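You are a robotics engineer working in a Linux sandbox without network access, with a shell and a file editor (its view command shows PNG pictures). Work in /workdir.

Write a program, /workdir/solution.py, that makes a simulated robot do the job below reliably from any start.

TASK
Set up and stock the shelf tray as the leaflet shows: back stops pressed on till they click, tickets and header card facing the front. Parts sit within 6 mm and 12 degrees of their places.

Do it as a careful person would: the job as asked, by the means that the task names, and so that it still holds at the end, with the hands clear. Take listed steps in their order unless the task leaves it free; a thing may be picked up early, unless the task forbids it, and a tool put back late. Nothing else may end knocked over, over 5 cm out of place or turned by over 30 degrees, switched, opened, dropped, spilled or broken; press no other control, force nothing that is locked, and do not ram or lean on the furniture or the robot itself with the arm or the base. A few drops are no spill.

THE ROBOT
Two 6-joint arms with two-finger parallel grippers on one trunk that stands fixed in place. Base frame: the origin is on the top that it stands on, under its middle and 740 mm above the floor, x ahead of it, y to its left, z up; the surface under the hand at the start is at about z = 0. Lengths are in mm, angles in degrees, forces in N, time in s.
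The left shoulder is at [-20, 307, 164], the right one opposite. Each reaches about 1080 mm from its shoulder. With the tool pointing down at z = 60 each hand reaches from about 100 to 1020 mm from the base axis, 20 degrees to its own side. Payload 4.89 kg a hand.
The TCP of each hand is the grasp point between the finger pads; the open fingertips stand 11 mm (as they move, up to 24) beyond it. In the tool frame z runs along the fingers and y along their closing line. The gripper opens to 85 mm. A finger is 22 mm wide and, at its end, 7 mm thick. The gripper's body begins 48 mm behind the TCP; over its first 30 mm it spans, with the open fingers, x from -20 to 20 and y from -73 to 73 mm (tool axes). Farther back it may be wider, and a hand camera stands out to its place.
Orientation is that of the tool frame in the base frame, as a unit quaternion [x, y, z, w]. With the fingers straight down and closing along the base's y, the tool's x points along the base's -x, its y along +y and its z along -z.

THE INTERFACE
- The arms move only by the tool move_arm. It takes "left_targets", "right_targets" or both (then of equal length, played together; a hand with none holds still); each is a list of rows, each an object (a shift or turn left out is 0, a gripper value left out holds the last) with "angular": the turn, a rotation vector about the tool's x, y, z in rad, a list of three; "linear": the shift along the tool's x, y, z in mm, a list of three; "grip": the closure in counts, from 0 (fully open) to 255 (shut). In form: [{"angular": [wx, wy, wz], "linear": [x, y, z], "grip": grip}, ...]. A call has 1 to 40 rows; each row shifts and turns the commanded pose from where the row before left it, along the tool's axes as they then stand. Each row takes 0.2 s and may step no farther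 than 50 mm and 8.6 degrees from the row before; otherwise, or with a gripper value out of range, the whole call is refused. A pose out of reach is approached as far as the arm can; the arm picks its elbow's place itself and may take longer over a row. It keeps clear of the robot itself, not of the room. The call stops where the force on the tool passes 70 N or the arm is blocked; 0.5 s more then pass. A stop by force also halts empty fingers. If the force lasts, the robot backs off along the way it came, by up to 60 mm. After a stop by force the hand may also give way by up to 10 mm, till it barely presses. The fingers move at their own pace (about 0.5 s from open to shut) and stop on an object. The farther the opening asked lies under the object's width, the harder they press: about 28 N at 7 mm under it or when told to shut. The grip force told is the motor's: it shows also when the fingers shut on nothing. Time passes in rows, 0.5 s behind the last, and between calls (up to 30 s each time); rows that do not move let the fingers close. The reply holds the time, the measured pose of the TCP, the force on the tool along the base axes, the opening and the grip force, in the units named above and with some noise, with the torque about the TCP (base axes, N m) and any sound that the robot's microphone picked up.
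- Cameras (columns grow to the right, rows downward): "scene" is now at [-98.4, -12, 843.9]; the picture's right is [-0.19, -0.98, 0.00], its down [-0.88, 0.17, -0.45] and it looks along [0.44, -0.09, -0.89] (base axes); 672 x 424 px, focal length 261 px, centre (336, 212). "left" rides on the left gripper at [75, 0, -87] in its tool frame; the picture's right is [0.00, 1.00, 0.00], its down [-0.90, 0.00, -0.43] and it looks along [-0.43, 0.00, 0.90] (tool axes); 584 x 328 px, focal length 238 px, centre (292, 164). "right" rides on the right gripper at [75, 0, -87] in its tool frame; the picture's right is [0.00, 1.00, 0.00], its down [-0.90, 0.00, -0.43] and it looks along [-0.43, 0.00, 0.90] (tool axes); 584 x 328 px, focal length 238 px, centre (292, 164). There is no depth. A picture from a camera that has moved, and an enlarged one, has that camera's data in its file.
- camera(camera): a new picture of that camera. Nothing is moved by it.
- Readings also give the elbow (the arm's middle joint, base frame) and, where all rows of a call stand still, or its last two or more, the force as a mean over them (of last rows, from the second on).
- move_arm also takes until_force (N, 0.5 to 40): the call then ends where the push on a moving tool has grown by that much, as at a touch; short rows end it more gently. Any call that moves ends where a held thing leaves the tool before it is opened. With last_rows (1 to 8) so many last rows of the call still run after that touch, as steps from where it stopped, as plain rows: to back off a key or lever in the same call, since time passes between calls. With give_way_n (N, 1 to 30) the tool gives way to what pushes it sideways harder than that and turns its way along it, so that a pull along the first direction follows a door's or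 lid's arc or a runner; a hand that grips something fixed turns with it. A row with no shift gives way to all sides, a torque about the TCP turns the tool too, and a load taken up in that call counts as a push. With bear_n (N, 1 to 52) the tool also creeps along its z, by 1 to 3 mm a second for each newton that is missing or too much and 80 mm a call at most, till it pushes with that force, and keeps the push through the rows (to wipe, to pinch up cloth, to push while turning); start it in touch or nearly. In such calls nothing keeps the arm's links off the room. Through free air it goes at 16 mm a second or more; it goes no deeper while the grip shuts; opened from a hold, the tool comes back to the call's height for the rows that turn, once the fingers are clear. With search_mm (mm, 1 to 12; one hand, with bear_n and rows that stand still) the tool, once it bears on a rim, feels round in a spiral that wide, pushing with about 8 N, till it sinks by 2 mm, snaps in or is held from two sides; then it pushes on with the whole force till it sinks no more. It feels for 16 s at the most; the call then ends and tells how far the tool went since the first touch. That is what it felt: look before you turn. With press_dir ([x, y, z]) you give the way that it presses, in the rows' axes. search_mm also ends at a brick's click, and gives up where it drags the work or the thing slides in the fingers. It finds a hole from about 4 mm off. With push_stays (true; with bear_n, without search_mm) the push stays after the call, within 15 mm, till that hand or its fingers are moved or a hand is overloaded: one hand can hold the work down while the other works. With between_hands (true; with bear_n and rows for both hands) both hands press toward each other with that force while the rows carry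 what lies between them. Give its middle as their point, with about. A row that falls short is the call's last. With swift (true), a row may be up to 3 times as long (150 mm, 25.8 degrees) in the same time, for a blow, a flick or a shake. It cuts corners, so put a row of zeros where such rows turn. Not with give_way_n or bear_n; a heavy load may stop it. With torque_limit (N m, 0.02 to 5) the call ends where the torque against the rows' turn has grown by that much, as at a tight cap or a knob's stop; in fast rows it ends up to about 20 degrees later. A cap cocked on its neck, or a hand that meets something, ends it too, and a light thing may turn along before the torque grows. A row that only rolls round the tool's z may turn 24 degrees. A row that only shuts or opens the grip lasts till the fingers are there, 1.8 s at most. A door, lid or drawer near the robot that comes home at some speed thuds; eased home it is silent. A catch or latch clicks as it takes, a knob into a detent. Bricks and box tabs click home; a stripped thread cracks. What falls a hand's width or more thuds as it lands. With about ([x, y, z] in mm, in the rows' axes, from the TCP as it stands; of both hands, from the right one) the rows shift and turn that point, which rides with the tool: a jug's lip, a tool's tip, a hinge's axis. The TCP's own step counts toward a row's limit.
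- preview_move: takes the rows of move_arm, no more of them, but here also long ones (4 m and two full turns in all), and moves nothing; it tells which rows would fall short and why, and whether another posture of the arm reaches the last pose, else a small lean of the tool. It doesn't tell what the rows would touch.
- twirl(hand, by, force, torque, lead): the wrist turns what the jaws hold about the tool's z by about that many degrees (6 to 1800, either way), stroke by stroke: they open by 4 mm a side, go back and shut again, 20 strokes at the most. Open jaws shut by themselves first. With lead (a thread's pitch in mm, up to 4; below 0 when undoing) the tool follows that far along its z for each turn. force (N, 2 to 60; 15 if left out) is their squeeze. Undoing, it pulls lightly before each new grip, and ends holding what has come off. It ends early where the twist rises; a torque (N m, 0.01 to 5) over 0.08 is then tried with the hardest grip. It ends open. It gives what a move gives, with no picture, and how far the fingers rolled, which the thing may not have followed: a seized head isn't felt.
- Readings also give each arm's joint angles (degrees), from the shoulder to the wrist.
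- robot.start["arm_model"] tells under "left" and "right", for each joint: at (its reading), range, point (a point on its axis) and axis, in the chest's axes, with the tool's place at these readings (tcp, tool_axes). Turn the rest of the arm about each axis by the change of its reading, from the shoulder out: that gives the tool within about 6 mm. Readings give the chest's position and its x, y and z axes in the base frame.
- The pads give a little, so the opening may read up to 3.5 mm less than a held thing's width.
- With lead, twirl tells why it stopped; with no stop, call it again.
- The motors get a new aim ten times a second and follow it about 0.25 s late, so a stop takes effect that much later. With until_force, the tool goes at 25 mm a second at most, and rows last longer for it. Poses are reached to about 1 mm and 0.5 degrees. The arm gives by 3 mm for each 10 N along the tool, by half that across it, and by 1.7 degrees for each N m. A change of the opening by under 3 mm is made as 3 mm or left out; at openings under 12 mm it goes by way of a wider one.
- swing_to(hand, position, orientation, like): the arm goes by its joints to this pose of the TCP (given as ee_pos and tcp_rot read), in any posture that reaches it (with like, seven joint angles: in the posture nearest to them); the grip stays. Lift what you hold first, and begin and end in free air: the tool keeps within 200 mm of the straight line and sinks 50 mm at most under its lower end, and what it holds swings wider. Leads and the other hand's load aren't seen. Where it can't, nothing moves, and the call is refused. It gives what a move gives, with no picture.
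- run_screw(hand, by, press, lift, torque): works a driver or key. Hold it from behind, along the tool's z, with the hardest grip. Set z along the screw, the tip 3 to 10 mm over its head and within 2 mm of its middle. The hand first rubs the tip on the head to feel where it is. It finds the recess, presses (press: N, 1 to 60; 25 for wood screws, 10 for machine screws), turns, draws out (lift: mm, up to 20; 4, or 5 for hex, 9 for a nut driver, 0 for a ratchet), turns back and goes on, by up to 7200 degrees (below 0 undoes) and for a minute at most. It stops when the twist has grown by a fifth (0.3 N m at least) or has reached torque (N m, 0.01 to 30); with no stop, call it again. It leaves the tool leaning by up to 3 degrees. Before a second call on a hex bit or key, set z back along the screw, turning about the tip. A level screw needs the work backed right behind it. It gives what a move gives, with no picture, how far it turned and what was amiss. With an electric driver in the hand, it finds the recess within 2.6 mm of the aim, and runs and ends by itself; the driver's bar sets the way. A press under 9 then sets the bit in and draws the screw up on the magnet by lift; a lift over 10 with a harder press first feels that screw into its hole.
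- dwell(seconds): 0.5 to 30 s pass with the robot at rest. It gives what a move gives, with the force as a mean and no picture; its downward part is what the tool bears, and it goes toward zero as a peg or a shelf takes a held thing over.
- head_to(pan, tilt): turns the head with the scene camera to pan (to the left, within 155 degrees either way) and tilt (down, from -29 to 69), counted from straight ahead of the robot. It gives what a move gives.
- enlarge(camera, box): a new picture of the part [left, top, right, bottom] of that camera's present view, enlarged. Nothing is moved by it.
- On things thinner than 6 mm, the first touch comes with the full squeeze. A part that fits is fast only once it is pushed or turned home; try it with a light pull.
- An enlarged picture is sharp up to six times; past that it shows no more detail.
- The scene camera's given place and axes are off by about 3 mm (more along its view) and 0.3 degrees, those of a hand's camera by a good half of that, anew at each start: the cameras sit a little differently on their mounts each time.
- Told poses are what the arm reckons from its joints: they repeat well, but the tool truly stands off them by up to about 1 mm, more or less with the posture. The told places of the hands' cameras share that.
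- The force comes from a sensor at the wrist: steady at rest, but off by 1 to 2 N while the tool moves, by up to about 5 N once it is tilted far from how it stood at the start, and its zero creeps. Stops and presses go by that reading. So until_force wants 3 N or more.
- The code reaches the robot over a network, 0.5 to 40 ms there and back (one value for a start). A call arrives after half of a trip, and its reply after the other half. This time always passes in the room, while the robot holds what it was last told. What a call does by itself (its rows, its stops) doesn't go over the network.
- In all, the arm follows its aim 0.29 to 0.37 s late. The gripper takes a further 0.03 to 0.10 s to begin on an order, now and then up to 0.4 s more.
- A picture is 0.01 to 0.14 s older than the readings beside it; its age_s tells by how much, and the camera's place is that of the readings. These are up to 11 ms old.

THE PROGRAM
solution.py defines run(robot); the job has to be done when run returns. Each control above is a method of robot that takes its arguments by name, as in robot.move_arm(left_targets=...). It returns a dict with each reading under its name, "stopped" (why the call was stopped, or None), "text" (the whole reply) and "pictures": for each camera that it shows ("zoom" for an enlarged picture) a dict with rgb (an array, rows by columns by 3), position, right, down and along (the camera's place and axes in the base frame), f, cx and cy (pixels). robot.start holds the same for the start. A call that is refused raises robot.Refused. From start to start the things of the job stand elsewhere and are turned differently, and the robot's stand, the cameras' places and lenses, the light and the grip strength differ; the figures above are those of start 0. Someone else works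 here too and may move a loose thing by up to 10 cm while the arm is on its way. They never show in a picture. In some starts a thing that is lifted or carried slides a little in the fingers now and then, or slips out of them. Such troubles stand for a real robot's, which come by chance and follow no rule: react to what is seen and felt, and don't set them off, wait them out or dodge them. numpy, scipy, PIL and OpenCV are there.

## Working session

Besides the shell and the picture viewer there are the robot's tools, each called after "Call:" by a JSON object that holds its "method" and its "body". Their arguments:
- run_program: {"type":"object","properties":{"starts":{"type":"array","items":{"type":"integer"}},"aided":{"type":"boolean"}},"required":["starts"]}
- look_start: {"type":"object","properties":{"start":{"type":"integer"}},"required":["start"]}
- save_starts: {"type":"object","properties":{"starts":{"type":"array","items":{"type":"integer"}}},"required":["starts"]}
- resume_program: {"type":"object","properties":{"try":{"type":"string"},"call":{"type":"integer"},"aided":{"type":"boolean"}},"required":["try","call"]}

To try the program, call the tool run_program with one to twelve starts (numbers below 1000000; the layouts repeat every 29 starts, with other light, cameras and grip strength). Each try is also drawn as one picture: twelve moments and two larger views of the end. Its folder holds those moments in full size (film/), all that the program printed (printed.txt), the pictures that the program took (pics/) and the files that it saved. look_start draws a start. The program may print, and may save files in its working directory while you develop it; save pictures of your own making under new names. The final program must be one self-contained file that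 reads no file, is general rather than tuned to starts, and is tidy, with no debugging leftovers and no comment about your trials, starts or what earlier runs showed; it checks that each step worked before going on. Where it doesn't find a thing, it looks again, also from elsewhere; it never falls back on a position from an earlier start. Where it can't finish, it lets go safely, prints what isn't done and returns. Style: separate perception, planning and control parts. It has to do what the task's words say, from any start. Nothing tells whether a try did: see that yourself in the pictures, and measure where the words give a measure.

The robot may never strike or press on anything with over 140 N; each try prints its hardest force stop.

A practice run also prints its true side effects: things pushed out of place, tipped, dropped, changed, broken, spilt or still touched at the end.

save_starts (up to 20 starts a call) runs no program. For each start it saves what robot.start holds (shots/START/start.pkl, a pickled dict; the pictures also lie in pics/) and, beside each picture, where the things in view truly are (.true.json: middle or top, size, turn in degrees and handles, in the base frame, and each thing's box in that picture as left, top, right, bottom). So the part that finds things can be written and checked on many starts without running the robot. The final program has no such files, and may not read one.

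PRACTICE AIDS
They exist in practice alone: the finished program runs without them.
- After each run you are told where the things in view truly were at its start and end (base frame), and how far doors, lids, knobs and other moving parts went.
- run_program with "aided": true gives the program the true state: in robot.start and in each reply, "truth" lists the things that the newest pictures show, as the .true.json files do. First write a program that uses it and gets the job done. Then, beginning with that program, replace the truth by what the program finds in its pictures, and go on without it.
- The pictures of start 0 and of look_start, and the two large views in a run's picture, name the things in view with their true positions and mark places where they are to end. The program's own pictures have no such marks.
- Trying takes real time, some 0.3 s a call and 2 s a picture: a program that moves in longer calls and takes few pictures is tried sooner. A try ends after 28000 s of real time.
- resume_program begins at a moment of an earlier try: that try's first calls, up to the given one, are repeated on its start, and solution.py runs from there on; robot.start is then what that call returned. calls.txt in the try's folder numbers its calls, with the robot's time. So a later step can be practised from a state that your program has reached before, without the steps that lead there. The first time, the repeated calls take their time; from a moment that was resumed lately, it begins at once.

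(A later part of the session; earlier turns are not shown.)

```bash
cd /workdir/dev; ls -la . src; wc -l src/*.py; cat build.sh; cat src/a_geometry.py src/b_kit.py
```

```text
.:
total 7944
drwxr-xr-x 4 agent agent    4096 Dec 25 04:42 .
drwxr-xr-x 8 agent agent    4096 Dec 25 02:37 ..
-rwxr-xr-x 1 agent agent     126 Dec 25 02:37 build.sh
-rw-r--r-- 1 agent agent    3266 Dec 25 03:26 c1.py
-rw-r--r-- 1 agent agent    1552 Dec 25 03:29 c2.py
-rw-r--r-- 1 agent agent     919 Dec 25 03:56 c3.py
-rw-r--r-- 1 agent agent 7937833 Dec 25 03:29 colours.pkl
-rw-r--r-- 1 agent agent    1909 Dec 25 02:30 diag.py
-rw-r--r-- 1 agent agent    2634 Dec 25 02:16 dims.py
-rw-r--r-- 1 agent agent     862 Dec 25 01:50 e1.py
-rw-r--r-- 1 agent agent    1059 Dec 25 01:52 e2.py
-rw-r--r-- 1 agent agent    1125 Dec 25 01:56 e3.py
-rw-r--r-- 1 agent agent    1179 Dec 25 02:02 e4.py
-rw-r--r-- 1 agent agent    1063 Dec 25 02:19 e5.py
-rw-r--r-- 1 agent agent     986 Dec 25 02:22 e6.py
-rw-r--r-- 1 agent agent    1095 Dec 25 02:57 e7.py
-rw-r--r-- 1 agent agent    2881 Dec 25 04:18 feas.py
-rw-r--r-- 1 agent agent    4348 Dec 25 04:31 hook_log.py
-rw-r--r-- 1 agent agent    5008 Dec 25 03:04 hook_truth.py
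-rw-r--r-- 1 agent agent    1141 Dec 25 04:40 hook_x.py
-rw-r--r-- 1 agent agent     621 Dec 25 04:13 j1.py
-rw-r--r-- 1 agent agent    4602 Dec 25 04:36 lib.py
-rw-r--r-- 1 agent agent    2681 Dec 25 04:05 m1.py
-rw-r--r-- 1 agent agent     623 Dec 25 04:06 m2.py
-rw-r--r-- 1 agent agent    2048 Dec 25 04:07 m3.py
drwxr-xr-x 3 agent agent    4096 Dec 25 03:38 old
-rw-r--r-- 1 agent agent     911 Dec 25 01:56 ortho.py
-rwxr-xr-x 1 agent agent     271 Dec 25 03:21 p.sh
-rw-r--r-- 1 agent agent     911 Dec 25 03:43 s1.py
-rw-r--r-- 1 agent agent     657 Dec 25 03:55 s2.py
-rw-r--r-- 1 agent agent    1253 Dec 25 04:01 s3.py
-rw-r--r-- 1 agent agent     625 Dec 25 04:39 sh1.py
-rw-r--r-- 1 agent agent     915 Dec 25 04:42 sh2.py
-rw-r--r-- 1 agent agent     868 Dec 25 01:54 show.py
drwxr-xr-x 2 agent agent    4096 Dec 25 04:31 src
-rw-r--r-- 1 agent agent     799 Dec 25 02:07 t2.py
-rw-r--r-- 1 agent agent    1222 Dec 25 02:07 t3.py
-rw-r--r-- 1 agent agent     452 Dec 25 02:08 t4.py
-rw-r--r-- 1 agent agent    2356 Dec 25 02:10 t5.py
-rw-r--r-- 1 agent agent    1283 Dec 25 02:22 t6.py
-rw-r--r-- 1 agent agent     672 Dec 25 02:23 t7.py
-rw-r--r-- 1 agent agent    3781 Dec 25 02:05 t_plate.py
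-rw-r--r-- 1 agent agent     363 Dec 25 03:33 v1.py
-rw-r--r-- 1 agent agent     357 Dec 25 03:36 v2.py
-rw-r--r-- 1 agent agent    2210 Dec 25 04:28 why.py
-rw-r--r-- 1 agent agent    2414 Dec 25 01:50 xlib.py

src:
total 116
drwxr-xr-x 2 agent agent  4096 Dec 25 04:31 .
drwxr-xr-x 4 agent agent  4096 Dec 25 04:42 ..
-rw-r--r-- 1 agent agent  6511 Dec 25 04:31 a_geometry.py
-rw-r--r-- 1 agent agent  5080 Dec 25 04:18 b_kit.py
-rw-r--r-- 1 agent agent  2694 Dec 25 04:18 b_world.py
-rw-r--r-- 1 agent agent  6942 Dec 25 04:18 c_body.py
-rw-r--r-- 1 agent agent 17417 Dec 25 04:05 d_look.py
-rw-r--r-- 1 agent agent  7793 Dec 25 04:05 e_fit.py
-rw-r--r-- 1 agent agent  3499 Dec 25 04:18 e_stock.py
-rw-r--r-- 1 agent agent  6349 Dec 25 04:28 f_grasp.py
-rw-r--r-- 1 agent agent 15519 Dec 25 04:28 f_plan.py
-rw-r--r-- 1 agent agent  7339 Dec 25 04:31 g_control.py
-rw-r--r-- 1 agent agent 12736 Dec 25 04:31 h_job.py
  177 src/a_geometry.py
  111 src/b_kit.py
   72 src/b_world.py
  146 src/c_body.py
  342 src/d_look.py
  151 src/e_fit.py
   73 src/e_stock.py
  133 src/f_grasp.py
  298 src/f_plan.py
  162 src/g_control.py
  264 src/h_job.py
 1929 total
#!/bin/bash
cd /workdir/dev; cat src/*.py "$@" > ../solution.py; python3 -m py_compile ../solution.py && wc -l ../solution.py
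"""Sets up and stocks the shelf tray as its leaflet shows.

Sections: geometry, the kit, the robot's body, perception, planning, control, the job.
Lengths are in mm, angles in degrees; a pose is a 4 x 4 matrix in the base frame.
"""
import contextlib
import functools
import itertools
from dataclasses import dataclass, field

import cv2
import numpy as np
from scipy import ndimage
from scipy.optimize import least_squares
from scipy.spatial import ConvexHull
from scipy.spatial.transform import Rotation

# =====================================================================================
# GEOMETRY
# =====================================================================================

X, Y, Z = np.eye(3)


def unit(v):
    return v / (np.linalg.norm(v, axis=-1, keepdims=True) + 1e-12)


def frame(rotation=None, position=(0, 0, 0)):
    pose = np.eye(4)
    if rotation is not None:
        pose[:3, :3] = rotation
    pose[:3, 3] = position
    return pose


def shift(x=0.0, y=0.0, z=0.0):
    return frame(position=(x, y, z))


def turn(axis, degrees):
    return frame(cv2.Rodrigues(np.radians(degrees) * np.asarray(axis, float))[0])


def inverse(pose):
    return frame(pose[:3, :3].T, -pose[:3, :3].T @ pose[:3, 3])


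def apply(pose, points):
    return np.asarray(points, float) @ pose[:3, :3].T + pose[:3, 3]


def rotation_vector(pose):
    return Rotation.from_matrix(pose[:3, :3]).as_rotvec()


def heading(pose):
    return np.degrees(np.arctan2(pose[1, 0], pose[0, 0]))


def difference(a, b):
    """Distance and angle between two poses."""
    return (np.linalg.norm(a[:3, 3] - b[:3, 3]),
            np.degrees(np.linalg.norm(rotation_vector(inverse(a) @ b))))


def nudge(step):
    """The pose for a small step: three shifts, then a rotation vector in degrees."""
    return frame(cv2.Rodrigues(np.radians(np.asarray(step[3:], float)))[0], step[:3])


def between(a, b, share):
    """The pose that lies this share of the way from a to b."""
    spin = cv2.Rodrigues(rotation_vector(inverse(a) @ b) * share)[0]
    return frame(a[:3, :3] @ spin, a[:3, 3] + (b[:3, 3] - a[:3, 3]) * share)


DOWN = turn(Y, 180)


class Boxes:
    """A set of oriented boxes, for clearances and for lines of sight."""

    def __init__(self, centres, axes, halves):
        self.centres, self.axes, self.halves = centres, axes, halves

    @classmethod
    def spanning(cls, *spans):
        """Boxes from (x0, x1, y0, y1, z0, z1) spans."""
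        spans = np.array(spans, float).reshape(-1, 3, 2)
        return cls(spans.mean(2), np.tile(np.eye(3), (len(spans), 1, 1)),
                   np.abs(spans[..., 1] - spans[..., 0]) / 2)

    @classmethod
    def joined(cls, sets):
        sets = [cls.spanning(), *sets]
        return cls(*(np.concatenate([getattr(s, name) for s in sets])
                     for name in ("centres", "axes", "halves")))

    def __len__(self):
        return len(self.centres)

    def __getitem__(self, rows):
        return Boxes(self.centres[rows], self.axes[rows], self.halves[rows])

    def at(self, pose):
        return Boxes(apply(pose, self.centres), pose[:3, :3] @ self.axes, self.halves)

    def grown(self, by):
        return Boxes(self.centres, self.axes, self.halves + by)

    def corners(self):
        signs = np.array(list(itertools.product((-1, 1), repeat=3)))
        return self.centres[:, None] + (signs * self.halves[:, None]) @ self.axes.transpose(0, 2, 1)

    def local(self, points):
        """Points in the axes of each box: (boxes, points, 3)."""
        return (points[None] - self.centres[:, None]) @ self.axes

    def distance(self, points):
        """Signed distance from each point to the nearest box."""
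        out = np.abs(self.local(points)) - self.halves[:, None]
        gaps = np.linalg.norm(np.maximum(out, 0), axis=2) + np.minimum(out.max(2), 0)
        return gaps.min(0, initial=1e9)

    def hide(self, points, eye):
        """Which points cannot be seen from the eye."""
        start = self.local(points)
        ray = self.local(eye[None]) - start
        ray[np.abs(ray) < 1e-9] = 1e-9
        a, b = (-self.halves[:, None] - start) / ray, (self.halves[:, None] - start) / ray
        enter, leave = np.minimum(a, b).max(2), np.maximum(a, b).min(2)
        return ((enter < leave) & (leave > 0) & (leave < 1)).any(0)

    def clearance(self, other, limit=40.0):
        """Smallest gap to the other boxes by separating axes; the limit if it is wider."""
        if not len(self) or not len(other):
            return limit
        out = np.maximum(np.abs(other.local(self.centres)) - other.halves[:, None], 0)
        j, i = np.nonzero(np.linalg.norm(out, axis=2) < np.linalg.norm(self.halves, axis=1) + limit)
        if not len(i):
            return limit
        a, b = self.axes[i].transpose(0, 2, 1), other.axes[j].transpose(0, 2, 1)
        crossed = np.cross(a[:, :, None], b[:, None]).reshape(-1, 9, 3)
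        crossed[np.linalg.norm(crossed, axis=2) < 1e-3] = Z
        axes = np.concatenate([a, b, unit(crossed)], 1)
        gaps = (np.abs(axes @ (self.centres[i] - other.centres[j])[..., None])
                - np.abs(axes @ self.axes[i]) @ self.halves[i][..., None]
                - np.abs(axes @ other.axes[j]) @ other.halves[j][..., None])
        return min(limit, gaps.max(1).min())


def convex_edges(corners):
    """Edges of a convex body as (start, end, normal of one face, normal of the other)."""
    hull = ConvexHull(corners)
    edges = []
    for i, neighbours in enumerate(hull.neighbors):
        for j in neighbours:
            if j > i and hull.equations[i, :3] @ hull.equations[j, :3] < 0.999:
                a, b = np.intersect1d(hull.simplices[i], hull.simplices[j])
                edges.append((hull.points[a], hull.points[b], hull.equations[i, :3], hull.equations[j, :3]))
    return edges


class Outline:
    """Points along the edges of convex bodies, with the faces that meet there."""

    def __init__(self, bodies, spacing=3.0, lines=()):
        rows = []
        edges = [edge for body in bodies for edge in convex_edges(body)] + list(lines)
        for a, b, one, other in edges:
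            length = np.linalg.norm(b - a)
            count = int(np.clip(length / spacing, 3, 40))
            margin = min(1.5 / length, 0.3)
            rows += [(a + (b - a) * s, (b - a) / length, one, other)
                     for s in np.linspace(margin, 1 - margin, count)]
        self.points, self.tangents, self.one, self.other = np.array(rows).transpose(1, 0, 2)


# =====================================================================================
# THE KIT, as the leaflet draws it. A part's frame lies in its middle, with x along its
# length and z up; its front looks along -y. Other things have theirs on the underside.
# =====================================================================================

COLOURS = ("purple", "green", "red")        # of the lanes, left to right, seen from the front
LANE = 74.1                                 # from one lane to the next
PLATE_TOP, HOLDER_TOP = 12.0, 8.0


class Shape:
    """A rigid body: boxes for clearances and sight, an outline for fitting to pictures."""

    def __init__(self, spans, bodies=None, lines=(), spacing=3.0):
        self.boxes = spans if isinstance(spans, Boxes) else Boxes.spanning(*spans)
        self.bodies = self.boxes.corners() if bodies is None else np.array(bodies, float)
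        self.outline = Outline(self.bodies, spacing, lines)
        self.corners = self.bodies.reshape(-1, 3)
        self.size = np.ptp(self.corners, axis=0)


@dataclass(eq=False)
class Kind:
    name: str
    shape: Shape
    colours: tuple                          # that it comes in
    rests: tuple = (frame(),)               # ways to stay on the bare table
    has_front: bool = False
    slots: tuple = ()

    @property
    def height(self):
        return self.shape.size[2]


@dataclass(eq=False)
class Slot:
    """A place for a part on the plate or in a holder."""
    kind: Kind
    floor: np.ndarray
    rim: float                              # how far what takes the part stands above the floor
    colour: str = None

    @property
    def seat(self):
        return self.floor @ shift(z=self.kind.height / 2)


def centred(length, depth, height):
    return (-length / 2, length / 2, -depth / 2, depth / 2, -height / 2, height / 2)


def footed(length, depth, height):
    return (-length / 2, length / 2, -depth / 2, depth / 2, 0, height)


FLAT = (shift(z=2) @ turn(X, 90),)
STOP = Kind("back stop", Shape([(-17, 17, -10, 10, -36, -20.2), (-21.8, 21.8, -3.8, 3.8, -20, 35.8)], spacing=2),
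            ("orange",), (shift(z=36), shift(z=7.8) @ turn(X, 96)))
DIVIDER = Kind("divider", Shape(
    [(-60, 60, -2, 2, -27.5, 12.5), (-52, 52, -2, 2, 12, 20), (-45, 45, -2, 2, 12, 27.5)],
    [[(s * x, y, z) for s in (-1, 1) for y in (-2, 2) for x, z in ((60, -27.5), (60, 12.5), (45, 27.5))]]),
    ("grey",), FLAT)
FENCE = Kind("fence", Shape([centred(226, 4, 36)]), ("grey",), FLAT)
CARTON = Kind("carton", Shape([centred(58, 42, 88)]), COLOURS,
              (shift(z=44), shift(z=21) @ turn(X, 90), shift(z=29) @ turn(Y, 90)))
TICKET = Kind("ticket", Shape([centred(50, 4, 32)], spacing=2), COLOURS, FLAT, True)
HEADER = Kind("header card", Shape([centred(200, 4, 130)]), ("teal",), FLAT + (shift(z=2) @ turn(X, -90),), True)


def slot_walls(slot, play, wall):
    """The block round a slot."""
    length, depth = slot.kind.shape.size[:2] + 2 * (np.array(play) + wall)
    return Boxes.spanning(footed(length, depth, slot.rim)).at(slot.floor)


def plate_kind():
    """The plate. Its slots are in the order of the leaflet's steps."""
    def row(kind, y, rim, lanes=(0,), degrees=0):
        return [Slot(kind, shift(k * LANE, y, PLATE_TOP) @ turn(Z, degrees), rim, colour)
                for k, colour in zip(lanes, itertools.cycle(kind.colours))]

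    slots = (row(STOP, 0.6, 8, (-1, 0, 1)) + row(DIVIDER, 8.5, 12, (-1.5, -0.5, 0.5, 1.5), 90) + row(FENCE, -62, 12)
             + row(CARTON, -33, 0, (-1, 0, 1)) + row(TICKET, -85.6, 8, (-1, 0, 1)) + row(HEADER, 84, 24))
    boxes, lines = [Boxes.spanning(footed(270, 190, PLATE_TOP))], []
    for slot in slots:
        if slot.kind is STOP:
            boxes.append(Boxes.spanning(footed(23.8, 9.8, 7.5)).at(slot.floor))
        elif slot.kind is not CARTON:
            wall, mouth = (4, 4.1) if slot.kind is HEADER else (3, 3.7)
            boxes.append(slot_walls(slot, (0.5, 0.5), wall))
            half = slot.kind.shape.size[0] / 2 + 0.5
            lines += [(*apply(slot.floor, [(-half, y, slot.rim), (half, y, slot.rim)]), Z, Z) for y in (-mouth, mouth)]
    return Kind("plate", Shape(Boxes.joined(boxes), lines=lines, spacing=4.0), ("grey",), slots=slots)


def holder_kind(kind, length, depth, rim, places):
    slots = [Slot(kind, shift(x, y, HOLDER_TOP), rim) for x, y in places]
    boxes = [Boxes.spanning(footed(length, depth, HOLDER_TOP))] + [slot_walls(slot, (3, 1.2), 4.2) for slot in slots]
    return Kind(f"{kind.name} holder", Shape(Boxes.joined(boxes), spacing=4.0), ("wood",), slots=slots)


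PLATE = plate_kind()
HOLDERS = (holder_kind(HEADER, 225, 60, 32, [(0, 0)]),
           holder_kind(DIVIDER, 150, 140, 12, [(0, y) for y in (-51, -17, 17, 51)]),
           holder_kind(FENCE, 250, 45, 12, [(0, 0)]),
           holder_kind(TICKET, 230, 40, 12, [(x, 0) for x in (-75, 0, 75)]))
LEAFLET = Kind("leaflet", Shape(Boxes.spanning(centred(420, 5, 326)).at(shift(z=133) @ turn(X, -36))), ("grey",))
STOCK_BOX = Kind("stock box", Shape([footed(110, 65, 75)]), ("yellow",))
```

```bash
cd /workdir/dev; cat src/b_world.py src/c_body.py
```

```text
@dataclass(eq=False)
class Thing:
    kind: Kind
    colour: str
    pose: np.ndarray = field(default_factory=frame)
    carrier: "Thing" = None                 # the plate or holder that it sits in
    slot: Slot = None
    found: bool = False                     # whether its pose is known
    doubtful: bool = False                  # whether it may be turned over, for all that its print has told

    @property
    def name(self):
        return f"{self.colour} {self.kind.name}" if len(self.kind.colours) > 1 else self.kind.name

    @property
    def boxes(self):
        return self.kind.shape.boxes.at(self.pose)

    @property
    def position(self):
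        return self.pose[:3, 3]


def whole_kit():
    """All that belongs on the table, what is easiest to find first."""
    kit = [Thing(kind, colour) for kind in (LEAFLET, STOCK_BOX, STOCK_BOX, PLATE, HOLDERS[0], CARTON, *HOLDERS[1:],
                                            STOP, STOP, STOP) for colour in kind.colours]
    return kit + [Thing(slot.kind, None, slot.seat, holder, slot, doubtful=slot.kind.has_front)
                  for holder in kit if holder.kind in HOLDERS for slot in holder.kind.slots]


class World:
    """What is known about the things on the table."""

    def __init__(self, table):
        self.table = table                  # its spans in x and y
        self.kit = whole_kit()
        self.plate = next(thing for thing in self.kit if thing.kind is PLATE)

    @property
    def things(self):
        return [thing for thing in self.kit if thing.found]

    @property
    def missing(self):
        return [thing for thing in self.kit if not thing.found and thing.carrier is None]

    def riders(self, carrier):
        return [thing for thing in self.kit if thing.carrier is carrier]

    def sitting_in(self, slot):
        return next((thing for thing in self.kit if thing.slot is slot), None)

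    def move(self, thing, pose):
        for rider in self.riders(thing):
            rider.pose, rider.found = pose @ inverse(thing.pose) @ rider.pose, True
        thing.pose, thing.found = pose, True

    def lose(self, thing):
        for lost in [thing] + self.riders(thing):
            lost.found = False

    def obstacles(self, *without):
        return Boxes.joined([MAST_FOOT] + [thing.boxes for thing in self.things if thing not in without])

    def room(self):
        """The table's top, and the walls that may stand behind it and to its left."""
        (_, far), (_, left) = self.table
        return Boxes.spanning((-2000, 2000, -2000, 2000, -100, 0), (-2000, 2000, left + 35, 2000, 0, 2000),
                              (max(far, 820) + 35, 2000, -2000, 2000, 0, 2000))


# =====================================================================================
# THE ROBOT'S BODY. The left arm mirrors the right one; joints are the six that move.
# =====================================================================================

SIDES = ("left", "right")
MIRROR = np.diag([1.0, -1.0, 1.0, 1.0])
SHOULDER = np.array([60.0, -420.0, 164.0])
UPPER_ARM, FOREARM, WRIST_OFFSET, WRIST, HAND = 425.0, 392.0, 134.0, 100.0, 242.0
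JOINT_RANGES = np.array([(-170, 170), (-95, 112), (2, 164), (-66, 273), (-170, 170), (-175, 175)])
OPEN = 85.2
CAMERA_MOUNT = frame(np.array([(0, 1, 0), (-0.9027, 0, -0.4302), (-0.4302, 0, 0.9027)]).T, (75, 0, -87.5))


def other(side):
    return SIDES[side == "left"]


def mirrored(side, pose):
    return MIRROR @ pose @ MIRROR if side == "left" else pose


def base_of(side):
    return mirrored(side, frame(position=SHOULDER))[:3, 3]


class Balls:
    """A set of spheres."""

    def __init__(self, centres, radii):
        self.centres, self.radii = centres, radii

    @classmethod
    def along(cls, *links):
        """Spheres along (start, end, radius, count) links."""
        return cls(np.concatenate([np.linspace(a, b, count) for a, b, _, count in links]),
                   np.concatenate([np.full(count, radius) for _, _, radius, count in links]))

    @classmethod
    def joined(cls, sets):
        return cls(np.concatenate([s.centres for s in sets]), np.concatenate([s.radii for s in sets]))

    def __getitem__(self, rows):
        return Balls(self.centres[rows], self.radii[rows])

    def clearance(self, other):
        if isinstance(other, Boxes):
            return (other.distance(self.centres) - self.radii).min()
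        return (np.linalg.norm(self.centres[:, None] - other.centres, axis=2)
                - self.radii[:, None] - other.radii).min()

    def hide(self, points, eye, margin=0.0):
        """Which points cannot be seen from the eye."""
        lengths = np.linalg.norm(points - eye, axis=1)
        depths = np.clip(unit(points - eye) @ (self.centres - eye).T, 0, lengths[:, None])
        return (((self.centres - eye) ** 2).sum(1) - depths ** 2 < (self.radii + margin) ** 2).any(1)


MAST = Balls.along(((-15, 0, 94), (-175, 0, 820), 20, 30))
TRUNK = Balls.joined([MAST, Balls(np.array([(-135.0, 0, 850)]), np.array([75.0]))])
MAST_FOOT = Boxes.spanning((-105, 73, -25, 25, 88, 109), (-48, 48, -48, 48, 0, 60), (-35, 35, -35, 35, 60, 88))


def link_spheres():
    """An arm's spheres, as steps from the shoulder: up, aside, and along upper arm, forearm, wrist and hand."""
    up, aside, upper, fore, wrist, down = np.eye(6)
    root, elbow = 138 * aside, UPPER_ARM * upper
    fore_end = elbow + FOREARM * fore
    hinge = fore_end + WRIST_OFFSET * aside
    flange = hinge + WRIST * wrist
    return Balls.along(
        (-150 * up, 20 * up, 64, 5), (root - 28 * upper, root, 64, 2), (40 * aside, 160 * aside, 62, 4),
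        (root, elbow + root, 52, 13), (elbow + 27 * aside, elbow + 150 * aside, 58, 4),
        (elbow + 7 * aside - 25 * fore, elbow + 7 * aside + 90 * fore, 60, 4),
        (elbow + 7 * aside + 130 * fore, fore_end + 7 * aside, 42, 9), (fore_end - 13 * aside, hinge, 42, 5),
        (hinge - 12 * wrist, flange + 10 * wrist, 42, 5), (flange - 20 * down, flange + 80 * down, 42, 5))


class Posture:
    """An arm at given joint angles: its tool's pose and its links."""

    SPHERES = link_spheres()
    ROOT, SHOULDER, BEYOND, FOREARM, WRIST = slice(0, 24), slice(5, 7), slice(7, None), slice(28, 38), slice(41, None)

    def __init__(self, side, joints):
        self.side, self.joints = side, np.asarray(joints, float)
        pan, lift, bend, pitch, lean, _ = np.radians(self.joints)
        ahead, aside = np.array([(np.cos(pan), np.sin(pan), 0), (-np.sin(pan), np.cos(pan), 0)])
        upper, fore, wrist, above = (np.sin(a) * ahead + np.cos(a) * Z for a in (
            lift, lift + bend, lift + bend - pitch + np.pi / 2, lift + bend - pitch))
        down = -above * np.sin(lean) + aside * np.cos(lean)
        steps = np.array([Z, aside, upper, fore, wrist, down])
        tcp = SHOULDER + np.array([0, WRIST_OFFSET, UPPER_ARM, FOREARM, WRIST, HAND]) @ steps
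        tool = frame(np.column_stack([-wrist, np.cross(wrist, down), down]), tcp)
        self.tool = mirrored(side, tool @ turn(Z, self.joints[5]))
        self.links = Balls((SHOULDER + self.SPHERES.centres @ steps) * (1, -1 if side == "left" else 1, 1),
                           self.SPHERES.radii)

    @classmethod
    def reaching(cls, side, pose):
        """The elbow-up posture that puts the tool there, or None."""
        pose = mirrored(side, pose)
        down = pose[:3, 2]
        flange = pose[:3, 3] - HAND * down - SHOULDER
        radius = np.hypot(*flange[:2])
        if radius < WRIST_OFFSET + 10:
            return None
        pan = np.arctan2(flange[1], flange[0]) - np.arcsin(WRIST_OFFSET / radius)
        ahead, aside = np.array([(np.cos(pan), np.sin(pan), 0), (-np.sin(pan), np.cos(pan), 0)])
        wrist = unit(np.cross(down, aside))
        out, up = (flange - WRIST * wrist) @ ahead, (flange - WRIST * wrist)[2]
        cosine = (out ** 2 + up ** 2 - UPPER_ARM ** 2 - FOREARM ** 2) / (2 * UPPER_ARM * FOREARM)
        if abs(cosine) > 0.97 or abs(down @ aside) > 0.93:
            return None
        bend = np.arccos(cosine)
        lift = np.arctan2(out, up) - np.arctan2(FOREARM * np.sin(bend), UPPER_ARM + FOREARM * cosine)
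        joints = np.degrees([(pan + np.pi) % (2 * np.pi) - np.pi, lift, bend,
                             lift + bend - np.arctan2(-wrist[2], wrist @ ahead), np.arccos(down @ aside),
                             np.arctan2(pose[:3, 0] @ np.cross(wrist, down), -pose[:3, 0] @ wrist)])
        if (joints < JOINT_RANGES[:, 0] + 4).any() or (joints > JOINT_RANGES[:, 1] - 4).any():
            return None
        return cls(side, joints)


def fingertip(gap):
    """How far the fingertips stand beyond the TCP."""
    return np.interp(gap, (5, 25, 45, 65, 85), (24.1, 23.6, 21.6, 17.7, 10.9))


@functools.lru_cache(maxsize=None)
def gripper(gap):
    """The gripper's boxes in the tool's frame."""
    tip, inner = fingertip(gap), gap / 2
    spans = [(-20, 20, -42, 42, -103, -49), (-35, 35, -35, 35, -140, -103),
             (-55, -31, -15, 15, -120, -84), (30, 98, -14, 14, -118, -82)]
    for half, near, far, back, front in ((11, inner, inner + 7, tip - 37.5, tip),
                                         (8, inner + 5, inner + 13.5, tip - 37.5, tip - 6.5),
                                         (14, inner + 5, inner + 22, tip - 45, tip - 26),
                                         (14, inner + 5, inner + 33, tip - 62, tip - 38),
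                                         (18, 20, 63 + gap / 8.5, -85, tip - 60)):
        spans += [(-half, half, s * near, s * far, back, front) for s in (-1, 1)]
    return Boxes.spanning(*spans)


OPEN_HAND = gripper(OPEN)
```

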